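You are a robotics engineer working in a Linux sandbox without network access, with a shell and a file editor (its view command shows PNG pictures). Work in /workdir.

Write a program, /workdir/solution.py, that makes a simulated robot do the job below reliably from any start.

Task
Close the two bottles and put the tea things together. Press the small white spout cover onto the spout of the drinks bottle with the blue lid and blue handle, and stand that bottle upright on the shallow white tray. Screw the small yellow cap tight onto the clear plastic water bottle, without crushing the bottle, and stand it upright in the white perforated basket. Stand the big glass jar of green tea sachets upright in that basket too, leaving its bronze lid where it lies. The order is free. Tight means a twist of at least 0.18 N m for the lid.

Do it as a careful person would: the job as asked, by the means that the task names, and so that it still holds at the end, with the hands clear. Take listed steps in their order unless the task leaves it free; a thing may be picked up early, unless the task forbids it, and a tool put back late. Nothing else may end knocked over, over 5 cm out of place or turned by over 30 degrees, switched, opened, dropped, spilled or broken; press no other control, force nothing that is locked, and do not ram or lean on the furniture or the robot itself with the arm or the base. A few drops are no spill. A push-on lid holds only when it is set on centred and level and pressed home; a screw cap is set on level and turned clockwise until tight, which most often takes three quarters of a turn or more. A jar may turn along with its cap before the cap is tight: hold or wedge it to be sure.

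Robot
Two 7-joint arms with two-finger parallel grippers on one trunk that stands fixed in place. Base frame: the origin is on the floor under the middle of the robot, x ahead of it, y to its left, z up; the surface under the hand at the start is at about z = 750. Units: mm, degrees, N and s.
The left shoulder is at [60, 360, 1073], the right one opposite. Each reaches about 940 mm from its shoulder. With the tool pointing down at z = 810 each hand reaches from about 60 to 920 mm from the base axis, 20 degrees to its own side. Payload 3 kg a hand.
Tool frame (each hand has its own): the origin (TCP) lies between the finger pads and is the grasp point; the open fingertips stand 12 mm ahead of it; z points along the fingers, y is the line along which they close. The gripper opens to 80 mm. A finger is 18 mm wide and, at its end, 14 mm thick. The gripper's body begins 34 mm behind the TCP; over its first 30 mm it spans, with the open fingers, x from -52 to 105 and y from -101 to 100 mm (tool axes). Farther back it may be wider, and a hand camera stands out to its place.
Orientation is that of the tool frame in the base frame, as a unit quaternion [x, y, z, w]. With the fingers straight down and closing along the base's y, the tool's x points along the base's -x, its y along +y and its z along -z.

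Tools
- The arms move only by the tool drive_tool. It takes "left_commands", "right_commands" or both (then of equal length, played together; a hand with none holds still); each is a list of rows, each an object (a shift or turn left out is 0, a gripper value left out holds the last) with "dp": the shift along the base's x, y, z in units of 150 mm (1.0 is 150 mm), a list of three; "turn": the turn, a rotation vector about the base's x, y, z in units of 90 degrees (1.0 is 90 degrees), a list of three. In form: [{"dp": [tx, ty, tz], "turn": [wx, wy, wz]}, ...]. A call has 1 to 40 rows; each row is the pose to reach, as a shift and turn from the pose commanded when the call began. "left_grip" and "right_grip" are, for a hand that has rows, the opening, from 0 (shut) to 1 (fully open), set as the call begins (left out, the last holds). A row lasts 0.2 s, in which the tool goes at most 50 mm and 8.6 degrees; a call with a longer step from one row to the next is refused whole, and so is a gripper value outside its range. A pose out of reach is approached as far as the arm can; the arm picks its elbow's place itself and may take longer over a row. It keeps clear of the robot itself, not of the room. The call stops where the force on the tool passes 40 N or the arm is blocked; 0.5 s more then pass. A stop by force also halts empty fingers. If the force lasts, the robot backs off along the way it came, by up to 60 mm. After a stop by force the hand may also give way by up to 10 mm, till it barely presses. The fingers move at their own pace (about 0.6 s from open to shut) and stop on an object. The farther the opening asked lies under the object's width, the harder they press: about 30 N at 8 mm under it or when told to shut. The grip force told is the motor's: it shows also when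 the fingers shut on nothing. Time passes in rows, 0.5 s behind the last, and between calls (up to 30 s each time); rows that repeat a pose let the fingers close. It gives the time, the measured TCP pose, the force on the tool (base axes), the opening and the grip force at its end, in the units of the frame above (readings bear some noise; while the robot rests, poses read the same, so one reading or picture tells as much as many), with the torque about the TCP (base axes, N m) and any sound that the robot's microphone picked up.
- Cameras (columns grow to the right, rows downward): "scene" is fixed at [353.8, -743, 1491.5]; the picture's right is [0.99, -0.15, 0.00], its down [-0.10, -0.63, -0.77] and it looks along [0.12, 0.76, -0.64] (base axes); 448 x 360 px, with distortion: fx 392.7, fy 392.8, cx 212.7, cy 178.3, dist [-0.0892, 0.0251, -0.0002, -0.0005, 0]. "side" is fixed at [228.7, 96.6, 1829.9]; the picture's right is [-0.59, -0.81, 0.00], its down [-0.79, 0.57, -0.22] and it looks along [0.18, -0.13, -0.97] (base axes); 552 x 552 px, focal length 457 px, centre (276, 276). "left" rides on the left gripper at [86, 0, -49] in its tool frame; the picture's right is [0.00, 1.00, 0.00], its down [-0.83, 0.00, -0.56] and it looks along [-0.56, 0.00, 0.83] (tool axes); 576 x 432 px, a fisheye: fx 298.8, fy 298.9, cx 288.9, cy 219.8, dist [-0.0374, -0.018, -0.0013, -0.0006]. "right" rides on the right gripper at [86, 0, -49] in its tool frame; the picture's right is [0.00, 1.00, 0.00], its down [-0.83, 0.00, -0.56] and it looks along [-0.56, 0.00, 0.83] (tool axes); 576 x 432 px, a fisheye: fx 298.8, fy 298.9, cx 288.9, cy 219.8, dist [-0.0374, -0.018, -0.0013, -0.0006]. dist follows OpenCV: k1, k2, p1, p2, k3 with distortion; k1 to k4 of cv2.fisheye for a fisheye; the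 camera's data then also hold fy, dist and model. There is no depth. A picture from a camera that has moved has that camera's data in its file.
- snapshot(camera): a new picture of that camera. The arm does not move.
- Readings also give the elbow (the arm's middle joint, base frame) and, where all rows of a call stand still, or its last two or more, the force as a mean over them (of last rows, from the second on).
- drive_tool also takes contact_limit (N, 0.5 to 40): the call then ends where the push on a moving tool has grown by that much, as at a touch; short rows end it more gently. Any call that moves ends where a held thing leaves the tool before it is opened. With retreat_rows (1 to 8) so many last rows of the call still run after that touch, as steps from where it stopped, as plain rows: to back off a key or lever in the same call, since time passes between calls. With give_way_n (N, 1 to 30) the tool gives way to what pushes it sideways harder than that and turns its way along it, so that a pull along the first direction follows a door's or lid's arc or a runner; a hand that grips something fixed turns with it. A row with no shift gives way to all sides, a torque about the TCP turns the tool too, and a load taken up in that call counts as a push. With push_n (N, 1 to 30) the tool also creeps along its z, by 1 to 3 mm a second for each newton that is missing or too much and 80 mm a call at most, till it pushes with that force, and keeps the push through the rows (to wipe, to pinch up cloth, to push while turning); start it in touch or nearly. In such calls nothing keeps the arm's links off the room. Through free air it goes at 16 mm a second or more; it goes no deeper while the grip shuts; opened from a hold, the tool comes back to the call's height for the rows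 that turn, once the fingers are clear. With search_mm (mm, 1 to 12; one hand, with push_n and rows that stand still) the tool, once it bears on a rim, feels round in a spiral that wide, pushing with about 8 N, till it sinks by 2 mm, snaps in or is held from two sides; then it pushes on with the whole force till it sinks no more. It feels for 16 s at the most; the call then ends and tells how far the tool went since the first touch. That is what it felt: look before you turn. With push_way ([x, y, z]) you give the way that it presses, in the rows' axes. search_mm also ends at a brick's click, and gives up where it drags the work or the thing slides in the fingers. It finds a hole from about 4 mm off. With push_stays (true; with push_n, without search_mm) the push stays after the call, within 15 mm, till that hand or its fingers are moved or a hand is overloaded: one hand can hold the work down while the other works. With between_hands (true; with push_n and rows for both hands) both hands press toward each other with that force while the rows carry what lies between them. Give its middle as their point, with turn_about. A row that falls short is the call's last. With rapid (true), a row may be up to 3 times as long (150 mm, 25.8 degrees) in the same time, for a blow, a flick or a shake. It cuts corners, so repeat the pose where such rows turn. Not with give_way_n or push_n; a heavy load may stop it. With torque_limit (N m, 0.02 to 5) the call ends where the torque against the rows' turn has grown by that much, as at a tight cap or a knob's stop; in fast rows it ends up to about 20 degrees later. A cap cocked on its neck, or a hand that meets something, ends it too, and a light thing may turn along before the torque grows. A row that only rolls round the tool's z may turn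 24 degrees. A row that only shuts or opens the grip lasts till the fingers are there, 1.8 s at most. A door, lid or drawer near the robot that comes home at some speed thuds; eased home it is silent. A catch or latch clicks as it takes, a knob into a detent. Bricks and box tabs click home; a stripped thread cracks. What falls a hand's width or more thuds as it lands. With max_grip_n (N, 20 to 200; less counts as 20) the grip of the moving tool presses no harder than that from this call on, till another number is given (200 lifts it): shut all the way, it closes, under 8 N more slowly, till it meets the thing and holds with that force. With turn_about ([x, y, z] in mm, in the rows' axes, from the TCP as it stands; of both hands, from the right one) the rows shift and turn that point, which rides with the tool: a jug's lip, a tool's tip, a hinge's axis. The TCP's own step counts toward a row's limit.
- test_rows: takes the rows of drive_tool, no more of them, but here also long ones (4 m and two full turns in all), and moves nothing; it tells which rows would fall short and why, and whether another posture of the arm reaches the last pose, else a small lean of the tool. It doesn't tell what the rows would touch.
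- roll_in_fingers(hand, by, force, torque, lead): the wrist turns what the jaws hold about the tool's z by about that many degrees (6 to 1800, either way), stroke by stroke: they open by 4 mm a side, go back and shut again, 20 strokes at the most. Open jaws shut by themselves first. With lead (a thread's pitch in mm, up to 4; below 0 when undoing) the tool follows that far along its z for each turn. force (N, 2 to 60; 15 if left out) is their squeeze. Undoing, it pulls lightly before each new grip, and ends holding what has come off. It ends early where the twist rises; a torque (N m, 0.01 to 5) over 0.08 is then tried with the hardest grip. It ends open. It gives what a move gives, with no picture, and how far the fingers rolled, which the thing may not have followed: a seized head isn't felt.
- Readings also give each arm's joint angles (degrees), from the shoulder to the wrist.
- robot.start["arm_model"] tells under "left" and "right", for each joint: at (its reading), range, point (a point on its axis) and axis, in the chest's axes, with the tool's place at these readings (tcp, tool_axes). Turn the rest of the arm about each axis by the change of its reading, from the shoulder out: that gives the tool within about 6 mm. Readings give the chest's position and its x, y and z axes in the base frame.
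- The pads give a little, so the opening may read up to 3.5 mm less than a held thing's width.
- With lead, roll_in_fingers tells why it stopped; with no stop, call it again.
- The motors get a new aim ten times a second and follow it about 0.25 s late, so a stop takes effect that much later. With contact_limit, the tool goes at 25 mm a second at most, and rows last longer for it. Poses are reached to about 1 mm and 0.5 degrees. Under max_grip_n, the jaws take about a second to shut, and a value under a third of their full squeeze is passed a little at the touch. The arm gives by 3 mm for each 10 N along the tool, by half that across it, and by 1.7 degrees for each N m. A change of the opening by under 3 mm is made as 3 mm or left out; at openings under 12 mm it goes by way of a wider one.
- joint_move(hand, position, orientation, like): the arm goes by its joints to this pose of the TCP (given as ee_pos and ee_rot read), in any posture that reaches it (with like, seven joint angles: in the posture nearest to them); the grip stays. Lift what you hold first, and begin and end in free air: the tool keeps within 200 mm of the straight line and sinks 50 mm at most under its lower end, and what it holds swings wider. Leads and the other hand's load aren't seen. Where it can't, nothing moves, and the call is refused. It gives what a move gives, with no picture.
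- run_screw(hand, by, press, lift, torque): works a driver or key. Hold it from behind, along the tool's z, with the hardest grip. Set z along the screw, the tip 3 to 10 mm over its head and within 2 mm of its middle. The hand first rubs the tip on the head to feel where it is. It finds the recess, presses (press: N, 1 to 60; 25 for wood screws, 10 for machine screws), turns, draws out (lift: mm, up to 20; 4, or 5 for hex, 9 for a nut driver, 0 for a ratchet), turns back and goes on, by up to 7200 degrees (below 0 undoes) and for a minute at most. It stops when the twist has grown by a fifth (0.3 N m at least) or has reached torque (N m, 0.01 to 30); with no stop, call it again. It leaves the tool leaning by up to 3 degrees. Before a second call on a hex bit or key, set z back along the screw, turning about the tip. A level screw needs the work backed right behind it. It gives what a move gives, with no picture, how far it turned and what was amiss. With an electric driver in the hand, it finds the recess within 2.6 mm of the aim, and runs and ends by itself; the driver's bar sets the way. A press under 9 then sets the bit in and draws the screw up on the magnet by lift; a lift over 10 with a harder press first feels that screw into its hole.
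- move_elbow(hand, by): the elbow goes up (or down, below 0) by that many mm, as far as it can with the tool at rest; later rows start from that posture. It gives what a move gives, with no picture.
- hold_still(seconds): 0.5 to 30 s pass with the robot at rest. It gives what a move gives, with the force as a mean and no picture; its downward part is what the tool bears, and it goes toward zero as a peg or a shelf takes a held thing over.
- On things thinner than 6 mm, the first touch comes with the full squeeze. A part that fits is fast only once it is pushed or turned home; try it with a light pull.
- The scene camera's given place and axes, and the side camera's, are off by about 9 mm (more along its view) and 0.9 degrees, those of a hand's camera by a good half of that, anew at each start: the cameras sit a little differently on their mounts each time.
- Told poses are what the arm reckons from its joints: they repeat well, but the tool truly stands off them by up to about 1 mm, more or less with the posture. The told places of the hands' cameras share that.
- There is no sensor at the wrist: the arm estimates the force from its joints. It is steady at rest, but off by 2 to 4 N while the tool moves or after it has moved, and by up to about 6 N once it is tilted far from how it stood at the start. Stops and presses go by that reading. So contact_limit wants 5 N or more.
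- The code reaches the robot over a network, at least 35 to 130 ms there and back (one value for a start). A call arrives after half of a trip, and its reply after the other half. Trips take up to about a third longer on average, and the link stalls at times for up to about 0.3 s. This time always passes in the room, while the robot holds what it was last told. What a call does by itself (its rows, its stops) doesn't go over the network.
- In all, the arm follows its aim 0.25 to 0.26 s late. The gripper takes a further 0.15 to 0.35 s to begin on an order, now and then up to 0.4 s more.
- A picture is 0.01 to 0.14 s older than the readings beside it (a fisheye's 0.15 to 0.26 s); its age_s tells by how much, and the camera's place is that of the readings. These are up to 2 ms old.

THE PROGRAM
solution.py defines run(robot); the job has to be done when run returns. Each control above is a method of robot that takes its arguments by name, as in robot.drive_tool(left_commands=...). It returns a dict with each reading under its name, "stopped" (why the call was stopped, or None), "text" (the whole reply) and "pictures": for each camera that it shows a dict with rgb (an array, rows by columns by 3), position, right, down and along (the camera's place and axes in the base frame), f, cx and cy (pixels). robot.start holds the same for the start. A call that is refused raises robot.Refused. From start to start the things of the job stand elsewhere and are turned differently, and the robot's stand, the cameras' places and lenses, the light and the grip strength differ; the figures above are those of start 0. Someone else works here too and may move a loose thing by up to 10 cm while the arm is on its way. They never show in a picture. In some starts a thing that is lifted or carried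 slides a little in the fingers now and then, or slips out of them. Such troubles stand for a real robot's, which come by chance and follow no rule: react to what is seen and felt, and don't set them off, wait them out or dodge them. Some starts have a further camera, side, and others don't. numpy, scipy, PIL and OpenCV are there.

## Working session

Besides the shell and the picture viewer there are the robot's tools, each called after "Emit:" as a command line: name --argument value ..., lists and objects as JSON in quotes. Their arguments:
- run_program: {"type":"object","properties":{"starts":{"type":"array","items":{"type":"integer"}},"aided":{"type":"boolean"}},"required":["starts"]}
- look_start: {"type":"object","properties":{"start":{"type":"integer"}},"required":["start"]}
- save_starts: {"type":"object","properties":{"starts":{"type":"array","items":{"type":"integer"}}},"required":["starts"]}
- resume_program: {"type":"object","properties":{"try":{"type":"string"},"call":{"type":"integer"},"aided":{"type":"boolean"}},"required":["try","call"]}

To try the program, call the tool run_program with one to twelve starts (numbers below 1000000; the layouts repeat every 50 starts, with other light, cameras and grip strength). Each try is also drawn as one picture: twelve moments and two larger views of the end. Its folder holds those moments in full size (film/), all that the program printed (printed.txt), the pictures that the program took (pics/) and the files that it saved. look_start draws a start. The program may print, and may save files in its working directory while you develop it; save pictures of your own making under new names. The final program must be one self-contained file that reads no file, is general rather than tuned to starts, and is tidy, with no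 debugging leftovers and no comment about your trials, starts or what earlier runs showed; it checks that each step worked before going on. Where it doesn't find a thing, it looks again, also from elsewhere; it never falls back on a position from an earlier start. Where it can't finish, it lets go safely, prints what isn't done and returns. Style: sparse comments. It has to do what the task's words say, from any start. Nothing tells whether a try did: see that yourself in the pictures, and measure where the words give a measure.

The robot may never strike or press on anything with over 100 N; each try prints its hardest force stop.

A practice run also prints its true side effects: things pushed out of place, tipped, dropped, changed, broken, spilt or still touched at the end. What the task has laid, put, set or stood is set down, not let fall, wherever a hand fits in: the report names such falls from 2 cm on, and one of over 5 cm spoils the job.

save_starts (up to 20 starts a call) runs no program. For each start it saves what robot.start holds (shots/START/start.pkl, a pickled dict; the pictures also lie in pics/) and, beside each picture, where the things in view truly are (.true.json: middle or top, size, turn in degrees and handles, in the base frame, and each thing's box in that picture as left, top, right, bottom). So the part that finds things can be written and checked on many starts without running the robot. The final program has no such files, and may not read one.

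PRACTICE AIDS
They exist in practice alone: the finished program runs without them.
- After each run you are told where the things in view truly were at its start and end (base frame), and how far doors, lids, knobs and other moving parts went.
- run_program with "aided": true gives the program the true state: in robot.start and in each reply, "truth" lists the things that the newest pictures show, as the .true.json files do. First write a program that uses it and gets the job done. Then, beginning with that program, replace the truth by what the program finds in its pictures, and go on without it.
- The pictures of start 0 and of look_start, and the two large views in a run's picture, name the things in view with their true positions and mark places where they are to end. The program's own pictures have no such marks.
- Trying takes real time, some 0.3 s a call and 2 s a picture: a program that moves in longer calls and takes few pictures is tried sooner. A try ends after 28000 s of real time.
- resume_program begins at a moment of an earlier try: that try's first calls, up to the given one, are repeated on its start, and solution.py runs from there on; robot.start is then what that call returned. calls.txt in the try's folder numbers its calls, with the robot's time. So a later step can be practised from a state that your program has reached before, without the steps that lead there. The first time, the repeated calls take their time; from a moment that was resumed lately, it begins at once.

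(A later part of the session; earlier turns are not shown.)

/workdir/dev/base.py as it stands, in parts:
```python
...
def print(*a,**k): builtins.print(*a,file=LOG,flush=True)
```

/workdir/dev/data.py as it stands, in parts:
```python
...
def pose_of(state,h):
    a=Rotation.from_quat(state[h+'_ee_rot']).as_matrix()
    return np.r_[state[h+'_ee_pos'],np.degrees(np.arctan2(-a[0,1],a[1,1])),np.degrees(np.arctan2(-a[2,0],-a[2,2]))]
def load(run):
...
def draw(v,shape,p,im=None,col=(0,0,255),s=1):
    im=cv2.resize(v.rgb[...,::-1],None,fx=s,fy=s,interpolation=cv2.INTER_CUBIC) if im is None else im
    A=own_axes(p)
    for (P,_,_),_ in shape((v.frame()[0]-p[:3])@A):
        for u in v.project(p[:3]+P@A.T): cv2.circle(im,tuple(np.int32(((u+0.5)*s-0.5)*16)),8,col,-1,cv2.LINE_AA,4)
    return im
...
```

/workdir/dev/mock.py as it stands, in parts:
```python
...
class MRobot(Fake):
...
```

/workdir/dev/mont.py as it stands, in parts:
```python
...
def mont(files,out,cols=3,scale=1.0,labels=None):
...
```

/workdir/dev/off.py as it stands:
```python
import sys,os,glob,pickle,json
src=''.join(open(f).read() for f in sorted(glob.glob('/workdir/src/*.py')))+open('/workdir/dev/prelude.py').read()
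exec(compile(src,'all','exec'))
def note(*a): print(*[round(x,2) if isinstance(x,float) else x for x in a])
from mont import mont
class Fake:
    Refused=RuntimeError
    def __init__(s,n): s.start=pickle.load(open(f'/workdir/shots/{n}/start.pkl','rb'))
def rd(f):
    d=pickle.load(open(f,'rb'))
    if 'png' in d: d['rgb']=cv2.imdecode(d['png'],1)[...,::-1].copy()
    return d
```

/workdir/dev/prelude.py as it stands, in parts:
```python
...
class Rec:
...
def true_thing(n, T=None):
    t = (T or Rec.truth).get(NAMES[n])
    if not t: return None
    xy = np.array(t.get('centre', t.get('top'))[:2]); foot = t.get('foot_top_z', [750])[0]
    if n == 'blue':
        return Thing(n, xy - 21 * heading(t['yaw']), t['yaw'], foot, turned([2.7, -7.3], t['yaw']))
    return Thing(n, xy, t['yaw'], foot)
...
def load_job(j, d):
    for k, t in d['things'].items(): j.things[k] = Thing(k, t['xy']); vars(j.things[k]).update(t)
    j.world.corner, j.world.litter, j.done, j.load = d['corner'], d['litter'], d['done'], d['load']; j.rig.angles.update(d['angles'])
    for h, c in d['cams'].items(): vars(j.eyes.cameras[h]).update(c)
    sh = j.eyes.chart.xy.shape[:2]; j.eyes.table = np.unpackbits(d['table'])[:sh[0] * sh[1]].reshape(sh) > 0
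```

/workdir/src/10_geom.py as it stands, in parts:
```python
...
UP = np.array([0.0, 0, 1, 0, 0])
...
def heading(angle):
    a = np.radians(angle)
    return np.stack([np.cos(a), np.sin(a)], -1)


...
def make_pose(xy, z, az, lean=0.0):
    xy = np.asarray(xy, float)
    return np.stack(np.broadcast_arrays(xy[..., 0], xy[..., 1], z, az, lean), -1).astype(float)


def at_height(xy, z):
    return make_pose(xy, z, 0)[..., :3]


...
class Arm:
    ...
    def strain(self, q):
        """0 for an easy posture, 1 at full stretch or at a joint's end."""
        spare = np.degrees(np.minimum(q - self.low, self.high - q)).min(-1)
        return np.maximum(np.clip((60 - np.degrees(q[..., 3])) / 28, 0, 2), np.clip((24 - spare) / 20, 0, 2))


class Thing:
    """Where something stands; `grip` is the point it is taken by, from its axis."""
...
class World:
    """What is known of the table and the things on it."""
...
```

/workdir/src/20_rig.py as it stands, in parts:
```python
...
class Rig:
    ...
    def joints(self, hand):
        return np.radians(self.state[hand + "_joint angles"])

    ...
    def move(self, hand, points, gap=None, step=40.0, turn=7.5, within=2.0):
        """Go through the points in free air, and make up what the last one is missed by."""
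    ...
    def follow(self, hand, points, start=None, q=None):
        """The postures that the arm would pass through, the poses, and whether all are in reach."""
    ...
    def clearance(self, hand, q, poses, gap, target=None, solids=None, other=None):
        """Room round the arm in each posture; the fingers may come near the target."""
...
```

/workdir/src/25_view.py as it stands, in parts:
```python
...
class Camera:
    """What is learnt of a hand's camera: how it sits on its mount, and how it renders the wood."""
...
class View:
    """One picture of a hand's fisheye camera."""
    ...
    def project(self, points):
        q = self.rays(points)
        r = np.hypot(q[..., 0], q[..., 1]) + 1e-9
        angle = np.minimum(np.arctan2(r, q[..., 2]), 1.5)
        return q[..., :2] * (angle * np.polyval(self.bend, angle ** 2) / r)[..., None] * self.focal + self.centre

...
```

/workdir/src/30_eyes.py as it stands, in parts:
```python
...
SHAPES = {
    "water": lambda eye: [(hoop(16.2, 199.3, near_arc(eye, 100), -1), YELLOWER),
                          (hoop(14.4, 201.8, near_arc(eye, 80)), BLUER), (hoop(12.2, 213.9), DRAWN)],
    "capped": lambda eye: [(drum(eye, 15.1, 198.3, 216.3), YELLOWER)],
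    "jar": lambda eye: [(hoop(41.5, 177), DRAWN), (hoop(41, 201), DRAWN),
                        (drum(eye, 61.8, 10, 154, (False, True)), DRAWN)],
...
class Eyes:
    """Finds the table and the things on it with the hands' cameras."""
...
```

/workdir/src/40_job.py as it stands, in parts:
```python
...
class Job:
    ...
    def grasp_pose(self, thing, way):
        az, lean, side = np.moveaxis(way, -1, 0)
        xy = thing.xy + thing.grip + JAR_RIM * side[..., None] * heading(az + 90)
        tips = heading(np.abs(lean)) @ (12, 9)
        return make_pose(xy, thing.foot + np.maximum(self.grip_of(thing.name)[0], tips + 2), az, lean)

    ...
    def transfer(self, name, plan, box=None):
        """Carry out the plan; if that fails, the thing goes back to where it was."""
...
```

```bash
cd /workdir/dev; cat mont.py; cat > looks.py <<'EOF'
"""Close-up views of newer runs, with the cameras as the program had them."""
from data import *
def views(run, pat='*look_*', keep=None):
    T={}
    for f in sorted(glob.glob(f'{run}/v*.pkl')):
        d=pickle.load(open(f,'rb'))
        for t in d['truth'] or []: T[t['name']]=t
        import fnmatch
        if not fnmatch.fnmatch(os.path.basename(f),pat+'.pkl') or not d.get('job') or (keep and not keep(d)): continue
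        d['rgb']=cv2.imdecode(d['png'],1)[...,::-1].copy(); h=d['cam']
        cam=Camera(d,np.array(d['state'][h+'_ee_pos'])); vars(cam).update(d['job']['cams'][h])
        v=View(d,cam,pose_of(d['state'],h),d['state'][h+'_finger_gap'])
        v.T=dict(T); v.tag=d['tag']; v.hand=h; v.rgb=d['rgb']; v.n=d['n']; v.run=run; v.state=d['state']; v.job=d['job']
        yield v
class FR:
    def __init__(s): s.world=World(); s.robot=Fake(0)
    def pose(s,h): return np.zeros(5)
def eyes_at(v):
    e=Eyes(FR()); d=v.job
    for k,t in d['things'].items(): e.things[k]=Thing(k,t['xy']); vars(e.things[k]).update(t)
    e.world.corner,e.world.litter=d['corner'],d['litter']; Rec.truth=v.T
    return e
EOF
cat > l1.py <<'EOF'
from looks import *
ims=[]
for run,ns in (('020_start12',(165,167)),('020_start13',(192,195,96,98)),):
    for v in views('/workdir/runs/'+run,keep=lambda d:d['n'] in ns):
        n=v.tag[5:]; t=true_thing(n,v.T); print(run,v.n,v.pose,t.xy,t.grip)
        im=draw(v,SHAPES[n],t.pose(),s=1)
        if n=='blue': im=draw(v,SHAPES['spout'],t.pose()+np.r_[t.grip,0,0,0],im,(0,255,0))
        ims.append(im)
cv2.imwrite('/workdir/view/a.png',np.vstack([np.hstack(ims[i:i+2]) for i in (0,2,4)]))
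EOF
python3 l1.py; cd ..; for s in 14 15 16; do echo "=== $s"; grep -B4 "SETBACK" runs/020_start$s/log.txt | cut -c1-150; done
```

```text
import sys,cv2,numpy as np,os
def mont(files,out,cols=3,scale=1.0,labels=None):
    ims=[]
    for i,f in enumerate(files):
        im=cv2.imread(f) if isinstance(f,str) else f
        if im is None: im=np.zeros((100,100,3),np.uint8)
        im=cv2.resize(im,None,fx=scale,fy=scale,interpolation=cv2.INTER_CUBIC if scale>1 else cv2.INTER_AREA)
        l=labels[i] if labels else (f[-28:] if isinstance(f,str) else '')
        cv2.putText(im,l,(3,14),0,0.45,(0,255,255),1)
        ims.append(im)
    h=max(i.shape[0] for i in ims);w=max(i.shape[1] for i in ims)
    rows=(len(ims)+cols-1)//cols
    M=np.zeros((rows*h,cols*w,3),np.uint8)
    for k,i in enumerate(ims):
        r,c=divmod(k,cols);M[r*h:r*h+i.shape[0],c*w:c*w+i.shape[1]]=i
    cv2.imwrite(out,M)
if __name__=='__main__':
    mont(sys.argv[4:],sys.argv[1],int(sys.argv[2]),float(sys.argv[3]))
020_start12 165 [ 762.8  -186.4   996.3   -44.91   29.98] [ 758.74 -194.41] [4.54 6.32]
020_start12 167 [ 762.8  -188.9   969.7   -44.91   29.98] [ 758.74 -194.41] [4.54 6.32]
020_start13 96 [838.2  -22.7  997.   -29.93  30.16] [855.  12.] [0. 0.]
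020_start13 98 [834.2  -21.1  970.3  -29.92  29.81] [855.  12.] [0. 0.]
020_start13 192 [ 777.8  -162.3   996.1   -45.17   29.69] [ 786.82 -163.  ] [-7.65  1.45]
020_start13 195 [ 778.5  -162.1   970.2   -45.14   30.08] [ 786.82 -163.  ] [-7.65  1.45]
=== 14
[96|247] STEP stand the jar in the basket
[96|247] transfer jar right [ 0. 20. -1.] [45. 20. -1.] [858.  -38.3] [ 483.2 -295. ]
[98|254]   see jar [854.8 -39.1]  score 1.54 [-0.2 -1.1] 
[100|256]   see jar [850.7 -38.3]  score 0.73 [-4.3 -0.3] 
[100|256] SETBACK the jar isn't where it was thing = self.eyes.look(hand, name)
--
[123|309] STEP stand the jar in the basket
[123|309] transfer jar right [ 0. 20. -1.] [45. 20. -1.] [856.8 -37.9] [ 483.4 -294.6]
[125|316]   see jar [854.8 -38.1]  score 1.5 [-0.2 -0.1] 
[127|317]   see jar [852.5 -42.2]  score 0.96 [-2.5 -4.2] 
[127|317] SETBACK the jar isn't where it was thing = self.eyes.look(hand, name)
=== 15
[97|252] STEP stand the jar in the basket
[97|252] transfer jar right [30. 30. -1.] [30. 30. -1.] [858.    9.8] [ 516.7 -206.8]
[99|260]   see jar [854.3  10.6]  score 1.42 [-0.7 -0.4] 
[102|263]   see jar [871.3  22.8]  score 0.96 [16.3 11.8] 
[102|263] SETBACK the jar isn't where it was thing = self.eyes.look(hand, name)
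--
[125|316] STEP stand the jar in the basket
[125|316] transfer jar right [30. 30. -1.] [30. 30. -1.] [857.4  10.5] [ 516.6 -206.3]
[127|324]   see jar [855.2  12.2]  score 1.48 [0.2 1.2] 
[129|326]   see jar [873.   22.5]  score 0.95 [18.  11.5] 
[129|326] SETBACK the jar isn't where it was thing = self.eyes.look(hand, name)
=== 16
[189|462]   see cover [589.   -9.9]  score 1.37 [-1.   0.1] 
[191|463]   see cover [588.   -9.9]  score 1.44 [-2.   0.1] 
[199|476]    blue/spout/covered 2.47 0.39 0.49
[199|476]   see blue [417.6 219.7] closed score 0.49 [ -6.3 -10.7] 98.0
[199|476] SETBACK the blue isn't where it was thing = self.eyes.look(hand, onto)
--
[223|533]   see cover [562.1  94.6]  score 2.92 [1.1 0.6] 
[225|534]   see cover [562.1  94.6]  score 2.86 [1.1 0.6] 
[231|543]    blue/spout/covered 2.42 0.34 0.49
[231|543]   see blue [417.2 219.8] closed score 0.49 [ -5.5 -10.1] 95.0
[231|543] SETBACK the blue isn't where it was thing = self.eyes.look(hand, onto)
--
[258|607]   see cover [562.9  95.4]  score 2.8 [0.9 0.4] 
[260|608]   see cover [563.8  95.8]  score 2.74 [1.8 0.8] 
[266|617]    blue/spout/covered 2.4 0.41 0.5
[266|617]   see blue [417.2 219.6] closed score 0.5 [ -6.3 -11.1] 98.0
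[266|617] SETBACK the blue isn't where it was thing = self.eyes.look(hand, onto)
```

View /workdir/view/a.png

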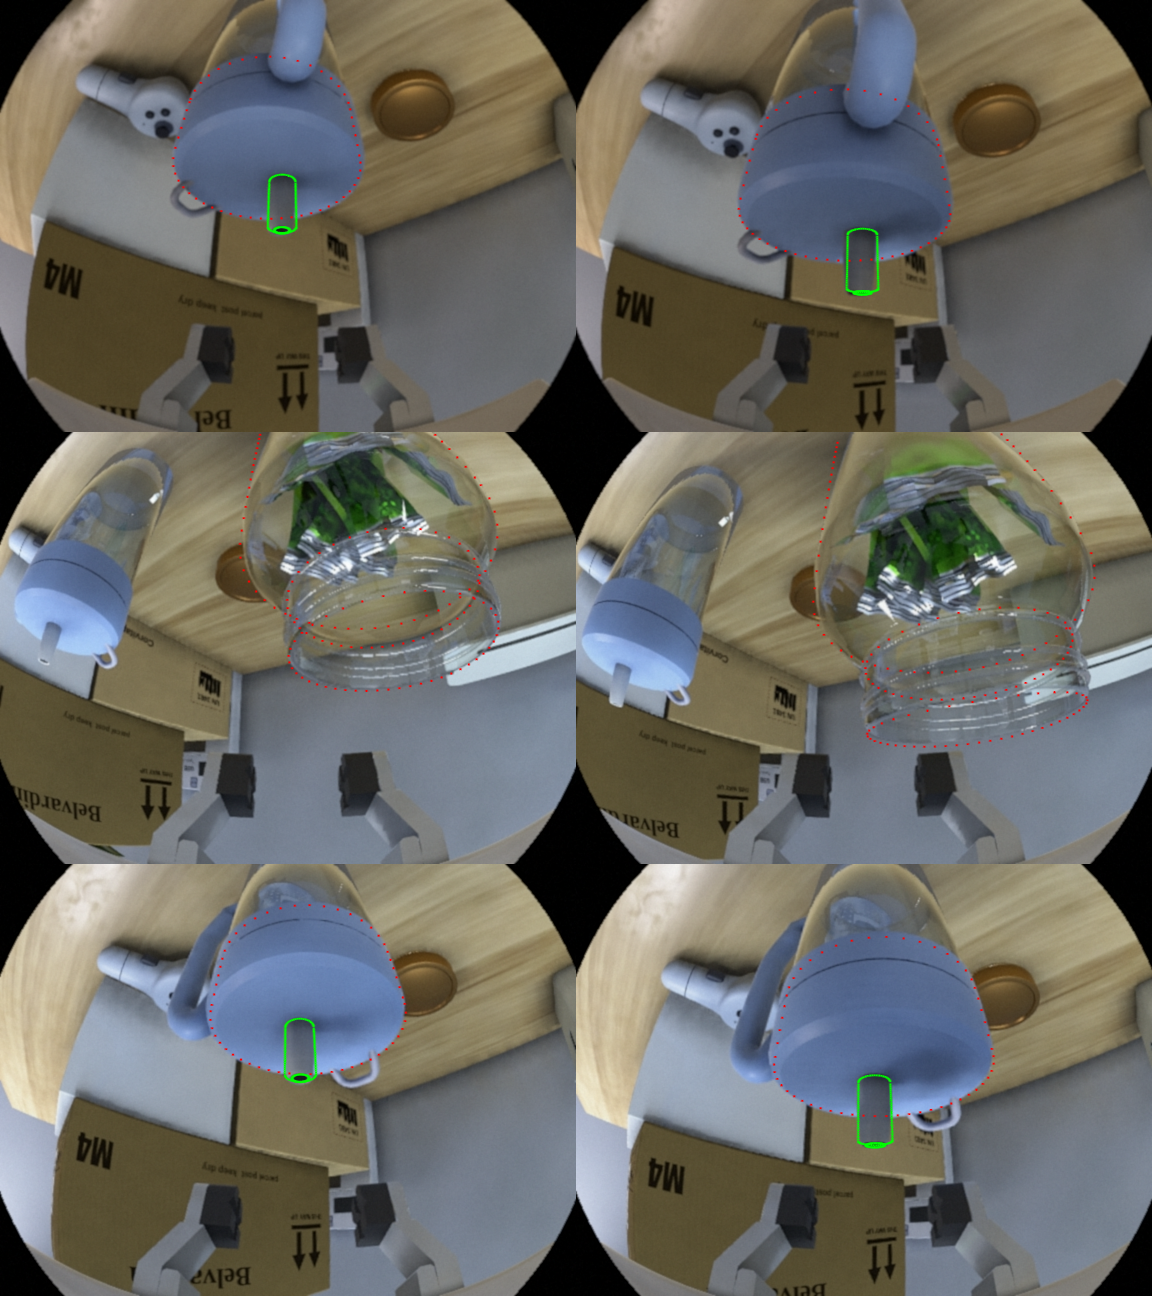

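```bash
cd /workdir; grep -E "STEP|see blue|transfer blue|MOVED" runs/020_start16/log.txt | cut -c1-150; cd dev; cat > l2.py <<'EOF'
from looks import *
vs=list(views('/workdir/runs/020_start16','*survey',keep=lambda d:165<d['n']<190))
ims=[]
for v in vs:
    t=true_thing('blue',v.T); print(v.n,v.hand,v.pose,t.xy,t.yaw)
    im=draw(v,SHAPES['blue'],t.pose(),s=1)
    angles=np.arange(0,360,3.0)
    for u in v.project(at_height(t.xy+60*heading(angles),t.foot+145)): cv2.circle(im,tuple(np.int32(u)),1,(0,255,0),-1)
    ims.append(im)
mont(ims,'/workdir/view/a.png',3,0.8)
EOF
python3 l2.py
```

```text
[30|62]   see blue [ 740.6 -278.7]  score 2.38 [2.4] [-0.6  0.5] -1.0
[30|62] STEP screw the cap tight onto the water bottle
[91|239]   see blue [ 740.2 -279. ]  score 2.91 [2.9] [-1.   0.2] -1.0
[91|239] STEP stand the jar in the basket
[121|307]   see blue [ 740.5 -279.2]  score 2.95 [3.] [-0.7  0. ] -1.0
[121|307] STEP stand the water bottle in the basket
[153|379]   see blue [ 740.6 -279. ]  score 2.93 [2.9] [-1.   0.2] 2.0
[153|379] STEP stand the drinks bottle on the tray
[153|379] transfer blue right [30.  0.  0.] [30.  0.  0.] [ 740.6 -279. ] [418.6 217.5]
[155|386]   see blue [ 739.9 -279. ]  score 2.7 [-0.9 -1.1] 2.0
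[157|387]   see blue [ 740.7 -278.7]  score 2.32 [ 0.1 -0.9] 2.0
[186|453]   see blue [413.7 219.6]  score 1.63 [1.6] [-12.7  -7.7] 98.0
[186|453] STEP press the cover onto the spout
[199|476]   see blue [417.6 219.7] closed score 0.49 [ -6.3 -10.7] 98.0
[221|526]   see blue [418.8 220.1]  score 1.53 [ 1.5  1.3  1.3  0.9 -0.1 -0.1] [-7.7 -6.8] 95.0
[221|526] STEP press the cover onto the spout
[231|543]   see blue [417.2 219.8] closed score 0.49 [ -5.5 -10.1] 95.0
[256|600]   see blue [418.1 220.5]  score 1.65 [1.7] [-8.3 -6.8] 98.0
[256|600] STEP press the cover onto the spout
[266|617]   see blue [417.2 219.6] closed score 0.5 [ -6.3 -11.1] 98.0
[294|683]   see blue [413.5 219.5]  score 1.69 [1.7] [-3.8  0.6] -7.0
[294|683] STEP press the cover onto the spout
[304|701]   see blue [417.1 219.9]  score 2.5 [-0.6 -0.6] -7.0
[306|703]   see blue [417.6 219.6]  score 2.2 [ 0.2 -0.7] -7.0
[314|717]   see blue [418.5 220. ] closed score 1.36 [0.4 0.4] -7.0
[331|754]   see blue [415.6 219.3] closed score 1.62 [1.6] [-11.8  -8. ] 98.0
169 left [ 597.2   180.3  1129.4     0.23    0.34] [418.33 218.79] 157.0
171 left [ 656.    160.3  1100.2   -60.1    -0.35] [418.33 218.79] 157.0
173 left [ 597.    119.4  1100.6  -150.2    -9.94] [418.33 218.79] 157.0
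180 right [ 597.2  -180.1  1130.1    -0.      0.11] [418.33 218.79] 157.0
182 right [ 656.9  -160.2  1100.1    59.75   -0.3 ] [418.33 218.79] 157.0
184 right [ 596.5  -119.7  1100.1   149.86  -10.21] [418.33 218.79] 157.0
```

View /workdir/view/a.png

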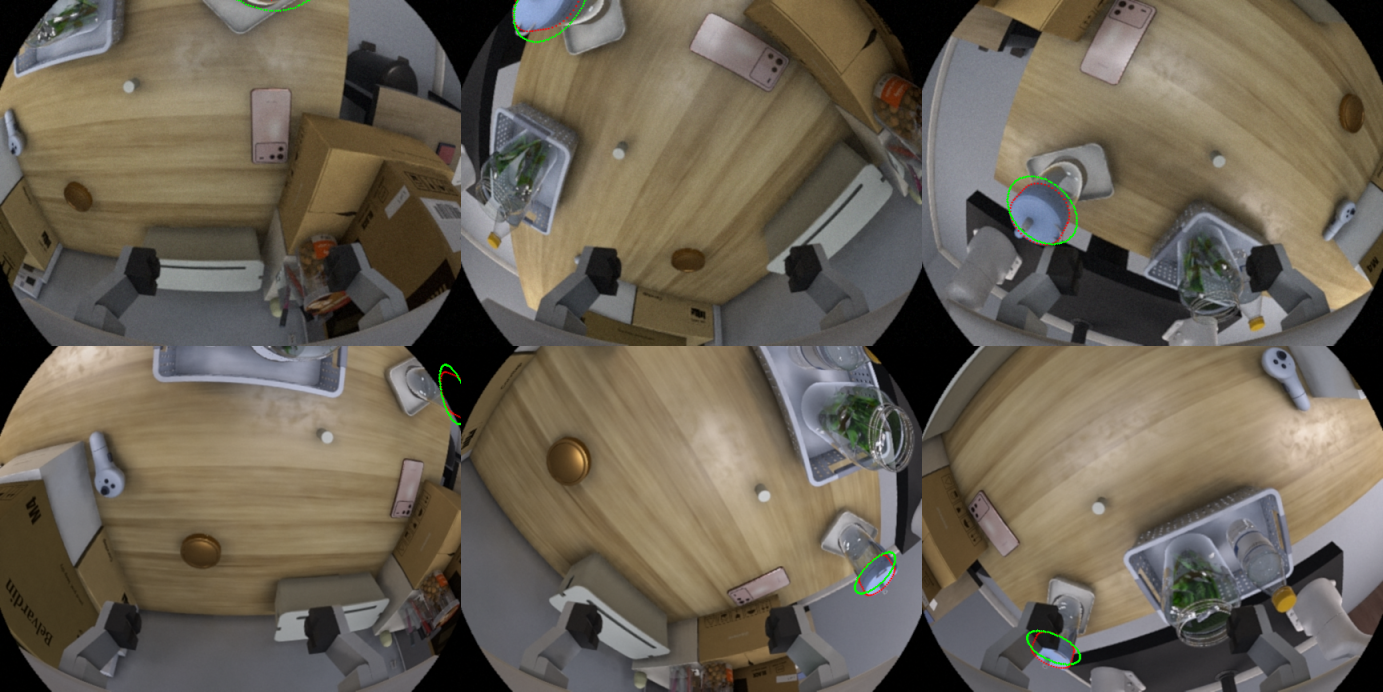

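```bash
cd /workdir; for s in 10 11; do echo "=== $s"; grep -vE "twist|    T |water/capped" runs/020_start$s/log.txt | cut -c1-200 | head -48; done
```

```text
=== 10
[30|63] corner [350. 445.] [array([ 0.9, -3.5, -9.1, -0.3,  0.1, -0. ]), array([-4.1,  3.4, -9.4, -0.3,  0.1,  0.8])]
[30|63]   see basket [ 440.9 -197.3]  score 1.76 [1.8] [-0.1  0.7] 0.2
[30|63]   see tray [465.5 161.8]  score 2.27 [2.3] [-0.5  0.8] -0.5
[30|63]   see jar [806.9 -38.6]  score 1.69 [1.7] [ 1.9 -0.6] 
[30|63]   see water [942.  231.1]  score 2.5 [2.5] [0.  1.1] 
[30|63]   see blue [ 736.4 -249.1]  score 1.83 [1.8] [0.3 1.8] 0.0
[30|63]   see cap [679.8 150.8]  score 2.41 [2.4] [-0.2  0.8] 
[30|63]   see cover [640.   40.9]  score 1.94 [1.9] [0.  0.9] 
[30|63] litter [[697, -384, 0, 57, 26], [736, 305, 4, 65, 27], [920, -199, 90, 31, 38]]
[30|63] STEP screw the cap tight onto the water bottle
[30|63] transfer water left [15. 40.  0.] [-15.  40.   0.] [942.  231.1] [598. 320.]
[32|91]   see water [942.2 230.9]  score 2.58 [0.2 0.9] 
[35|93]   see water [940.9 230.2]  score 1.68 [-1.1  0.2] 
[40|107] set down water True [ 0.1 -0.2 -0.5  0.   0.1] 26.1
[42|111] SETBACK there is no clear way for the left hand ~~~~~~~~~~~^^^^^^^^^^^^^^^^^^^^^^^^^
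[42|111] SETBACK there is no clear way for the left hand ~~~~~~~~~~~^^^^^^^^^^^^^^^^^^^^^^^^^
[42|111] SETBACK there is no clear way for the left hand ~~~~~~~~~~~^^^^^^^^^^^^^^^^^^^^^^^^^
[42|111] SETBACK there is no clear way for the left hand ~~~~~~~~~~~^^^^^^^^^^^^^^^^^^^^^^^^^
[42|111] SETBACK there is no clear way for the left hand ~~~~~~~~~~~^^^^^^^^^^^^^^^^^^^^^^^^^
=== 11
[30|60] corner [250.  442.5] [array([ 5.5, -5.4, -8.2, -0. ,  0.4,  0.3]), array([-0.7,  5.5, -2.9, -0.1,  0.4,  0.3])]
[30|60]   see basket [ 377.7 -155.9]  score 2.01 [2.] [-0.3  0.1] -0.1
[30|60]   see tray [460.3 141. ]  score 2.35 [2.4] [ 0.3 -0. ] 0.1
[30|60]   see jar [704.4 -40.8]  score 1.89 [1.9] [-0.6 -2.8] 
[30|60]   see water [814.2 152.2]  score 3.16 [3.2] [ 1.2 -0.8] 
[30|60]   see blue [ 702.2 -181.9]  score 2.34 [2.3] [-0.3 -0.9] 3.0
[30|60]   see cap [580.5 149.7]  score 2.43 [2.4] [ 0.5 -0.3] 
[30|60]   see cover [540.3  40. ]  score 2.37 [2.4] [0.3 0. ] 
[30|60] litter [[596, -389, 90, 24, 54], [638, 303, 3, 64, 26], [841, -205, 90, 25, 14]]
[30|60] STEP screw the cap tight onto the water bottle
[30|60] transfer water left [-30.   0.   0.] [-30.   0.   0.] [814.2 152.2] [448.  317.5]
[32|89]   see water [812.5 152.4]  score 2.23 [-0.5 -0.6] 
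[35|91]   see water [813.5 151.6]  score 2.76 [ 0.5 -1.4] 
[40|105] set down water True [0.  0.6 0.2 0.  0. ] 26.3
[43|111] station [447.8 316.7] left -80.0 45
[45|116]   see cap [579.3 149.5]  score 2.06 [-0.7 -0.5] 
[47|117]   see cap [578.4 149.3]  score 2.05 [-1.6 -0.7] 
[51|123] SETBACK there is no clear way for the right hand ~~~~~~~~~~^^^^^^^^^^^^^^^^^^^^^^^^^^^^^^^^^^^^^^^^^^^^^
[54|137] set down cap True [ 0.2  0.1 -0.3  0.1  0. ] 30.7
[73|177]   see basket [ 377.4 -155.5]  score 2.56 [2.6] [-0.6  0.5] -0.1
[73|177]   see tray [460.3 140.7]  score 2.89 [2.9] [ 0.3 -0.3] 0.0
[73|177]   see jar [704.1 -39.8]  score 2.65 [2.6] [-0.9 -1.8] 
[73|177]   see water [446.7 319.3]  score 5.15 [5.1] [-0.3  0.3] 
[73|177]   see blue [ 702.3 -181.6]  score 2.58 [2.6] [-0.2 -0.2] 0.0
[73|177]   see cap [661.6 143.6]  score 2.79 [2.8] [ 0.6 -0.4] 
[73|177]   see cover [539.9  39.9]  score 2.58 [2.6] [-0.1 -0.1] 
[73|177] STEP screw the cap tight onto the water bottle
[73|177] station [446.7 319.3] left -80.0 45
[75|185]   see cap [660.3 142.7]  score 2.07 [-0.7 -1.3] 
[77|186]   see cap [660.5 142.3]  score 2.06 [-0.5 -1.7] 
[80|191] SETBACK there is no clear way for the right hand ~~~~~~~~~~^^^^^^^^^^^^^^^^^^^^^^^^^^^^^^^^^^^^^^^^^^^^^
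[83|204] set down cap True [ 0.   0.4 -0.4 -0.3  0.1] 30.7
[87|212] unwind [-33.1  -3.   56.8 111.7   2.8  70.1  22.7] 3.09
[98|238] unwind [-13.1  -2.2  37.3 111.9   1.3  69.7  23.3] 0.99
[108|258]   see basket [ 377.1 -154.9]  score 2.56 [2.6] [-0.9  1.1] -0.3
[108|258]   see tray [460.2 141.1]  score 2.89 [2.9] [0.2 0.1] -0.3
[108|258]   see jar [704.5 -40. ]  score 2.69 [2.7] [-0.5 -2. ] 
[108|258]   see water [446.5 319.5]  score 5.28 [5.3] [-0.5  0.5] 
[108|258]   see blue [ 701.8 -182. ]  score 2.62 [2.6] [-0.6 -0.6] 0.0
[108|258]   see cap [661.5 144. ]  score 2.81 [2.8] [0.5 0. ] 
[108|258]   see cover [539.9  40. ]  score 2.57 [2.6] [-0.1  0. ] 
[108|258] STEP stand the jar in the basket
[108|258] transfer jar right [30.  0. -1.] [30.  0. -1.] [704.5 -40. ] [ 416.4 -176.9]
[110|266]   see jar [705.4 -36.8]  score 1.92 [0.4 1.2] 
[112|267]   see jar [705.1 -39.7]  score 1.5 [ 0.1 -1.7] 
[117|277]   confirm basket 0.54 0.54 [ 0.7 -0.7  0.  -0.4  0. ]
[119|282] set down jar True [ 0.2 -0.2  1.5 -0.  -0.1] 4.1
[138|324]   see basket [ 377.1 -155.4]  score 2.39 [2.4] [-0.9  0.6] -0.1
```

```bash
cd /workdir/dev; cat > rep.py <<'EOF'
"""The stand-in, begun from the state saved with a picture of a run."""
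from mock import *
import mock
def job_from(run,n):
    run='/workdir/runs/'+run
    f=[f for f in sorted(glob.glob(f'{run}/v*.pkl')) if int(os.path.basename(f)[1:4])<=n][-1]
    d=pickle.load(open(f,'rb'))
    job=Job(MRobot(int(run.split('start')[1])%30)); r=job.rig; r.job=job.eyes.job=job; job.target=None
    r.calls=0; r.bad=set(); r.room=(99,); r.worst=(0,)
    load_job(job,d['job']); job.eyes.true=World(); job.eyes.true.corner=job.world.corner
    r.state=dict(r.state,**d['state'])
    return job
def why(rig,hand,route,width=80,every=1):
    q,path,ok=rig.follow(hand,route); room=rig.clearance(hand,q,path,width)
    print(np.c_[path,np.degrees(q),room,100*rig.arms[hand].strain(q)][::every].round().astype(int),ok)
EOF
cat > p1.py <<'EOF'
from rep import *
job=job_from('020_start10',35); rig=job.rig
print(rig.pose('left'),np.degrees(rig.joints('left')))
way=np.array([15.,40,0]); last=np.array([-15.,40,0])
job.take=lambda h,n,w:(rig.move(h,job.grasp_pose(job.things[n],w)),job.grasp_pose(job.things[n],w))[1]
job.width=28; rig.state['left_finger_gap']=28; job.target='water'
try: job.transfer('water',('left',way,last,Thing('water',(598,320))))
except Setback as e: print(e)
print(rig.pose('left'),np.degrees(rig.joints('left')))
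why(rig,'left',[rig.pose('left')+UP*60,rig.parked['left']])
why(rig,'left',[rig.pose('left')+UP*120,rig.home['left'],rig.parked['left']])
job=job_from('020_start11',47); rig=job.rig; del job.things['cap']
rig.move('right',rig.pose('right')+UP*30)
print(rig.pose('right'),rig.pose('left'))
why(rig,'right',[rig.pose('right')+UP*150,make_pose((447.8,316.7),1080,45)],30)
EOF
python3 p1.py; sed -n 36,46p ../runs/020_start10/calls.txt | cut -c1-200
```

```text
[942.4 230.4 990.9  15.1  40.1] [ 11.1  58.5  -2.6  52.5 -25.3  34.6  42.1]
there is no clear way for the left hand
[ 598.  320. 1017.  -15.   40.] [  33.3    6.7  -44.3  127.2 -115.5  -22.3   99.9]
[[ 598  320 1047  -15   40   41    5  -50  121 -131  -25  117   78  112]] False
[[ 598  320 1047  -15   40   41    5  -50  121 -131  -25  117   78  112]] False
[579.7 149.2 828.4  29.9   0. ] [ 260.2  530.  1150.     0.     0.1]
[[ 580  149  858   30    0   29   48   21   81  -19   54   24   59    0]
 [ 580  149  888   30    0   28   46   22   81  -18   57   24   65    0]
 [ 580  149  918   30    0   28   43   22   80  -17   60   24   80    0]
 [ 580  149  948   30    0   28   41   23   79  -17   63   23   94    0]
 [ 580  149  978   30    0   28   39   23   78  -16   66   23  110    0]
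 [ 563  170  991   32    0   29   40   24   76  -16   68   23   96    0]
 [ 547  191 1004   34    0   32   40   25   73  -17   70   23   88    0]
 [ 530  212 1016   36    0   34   41   25   69  -17   73   23   87    0]
 [ 514  233 1029   37    0   36   43   26   65  -18   76   23   79    0]
 [ 497  254 1042   39    0   39   45   26   60  -18   79   23   77    0]
 [ 481  275 1055   41    0   43   47   26   54  -19   83   22   81   23]
 [ 464  296 1067   43    0   47   52   26   44  -20   88   21   90   59]
 [ 448  317 1080   45    0   54   59   22   27  -19   95   19   91  120]] False
36 94.2 s drive_tool
37 96.3 s drive_tool
38 98.5 s drive_tool
39 104.8 s drive_tool
40 107.3 s drive_tool
41 109.5 s drive_tool
42 110.8 s drive_tool
```

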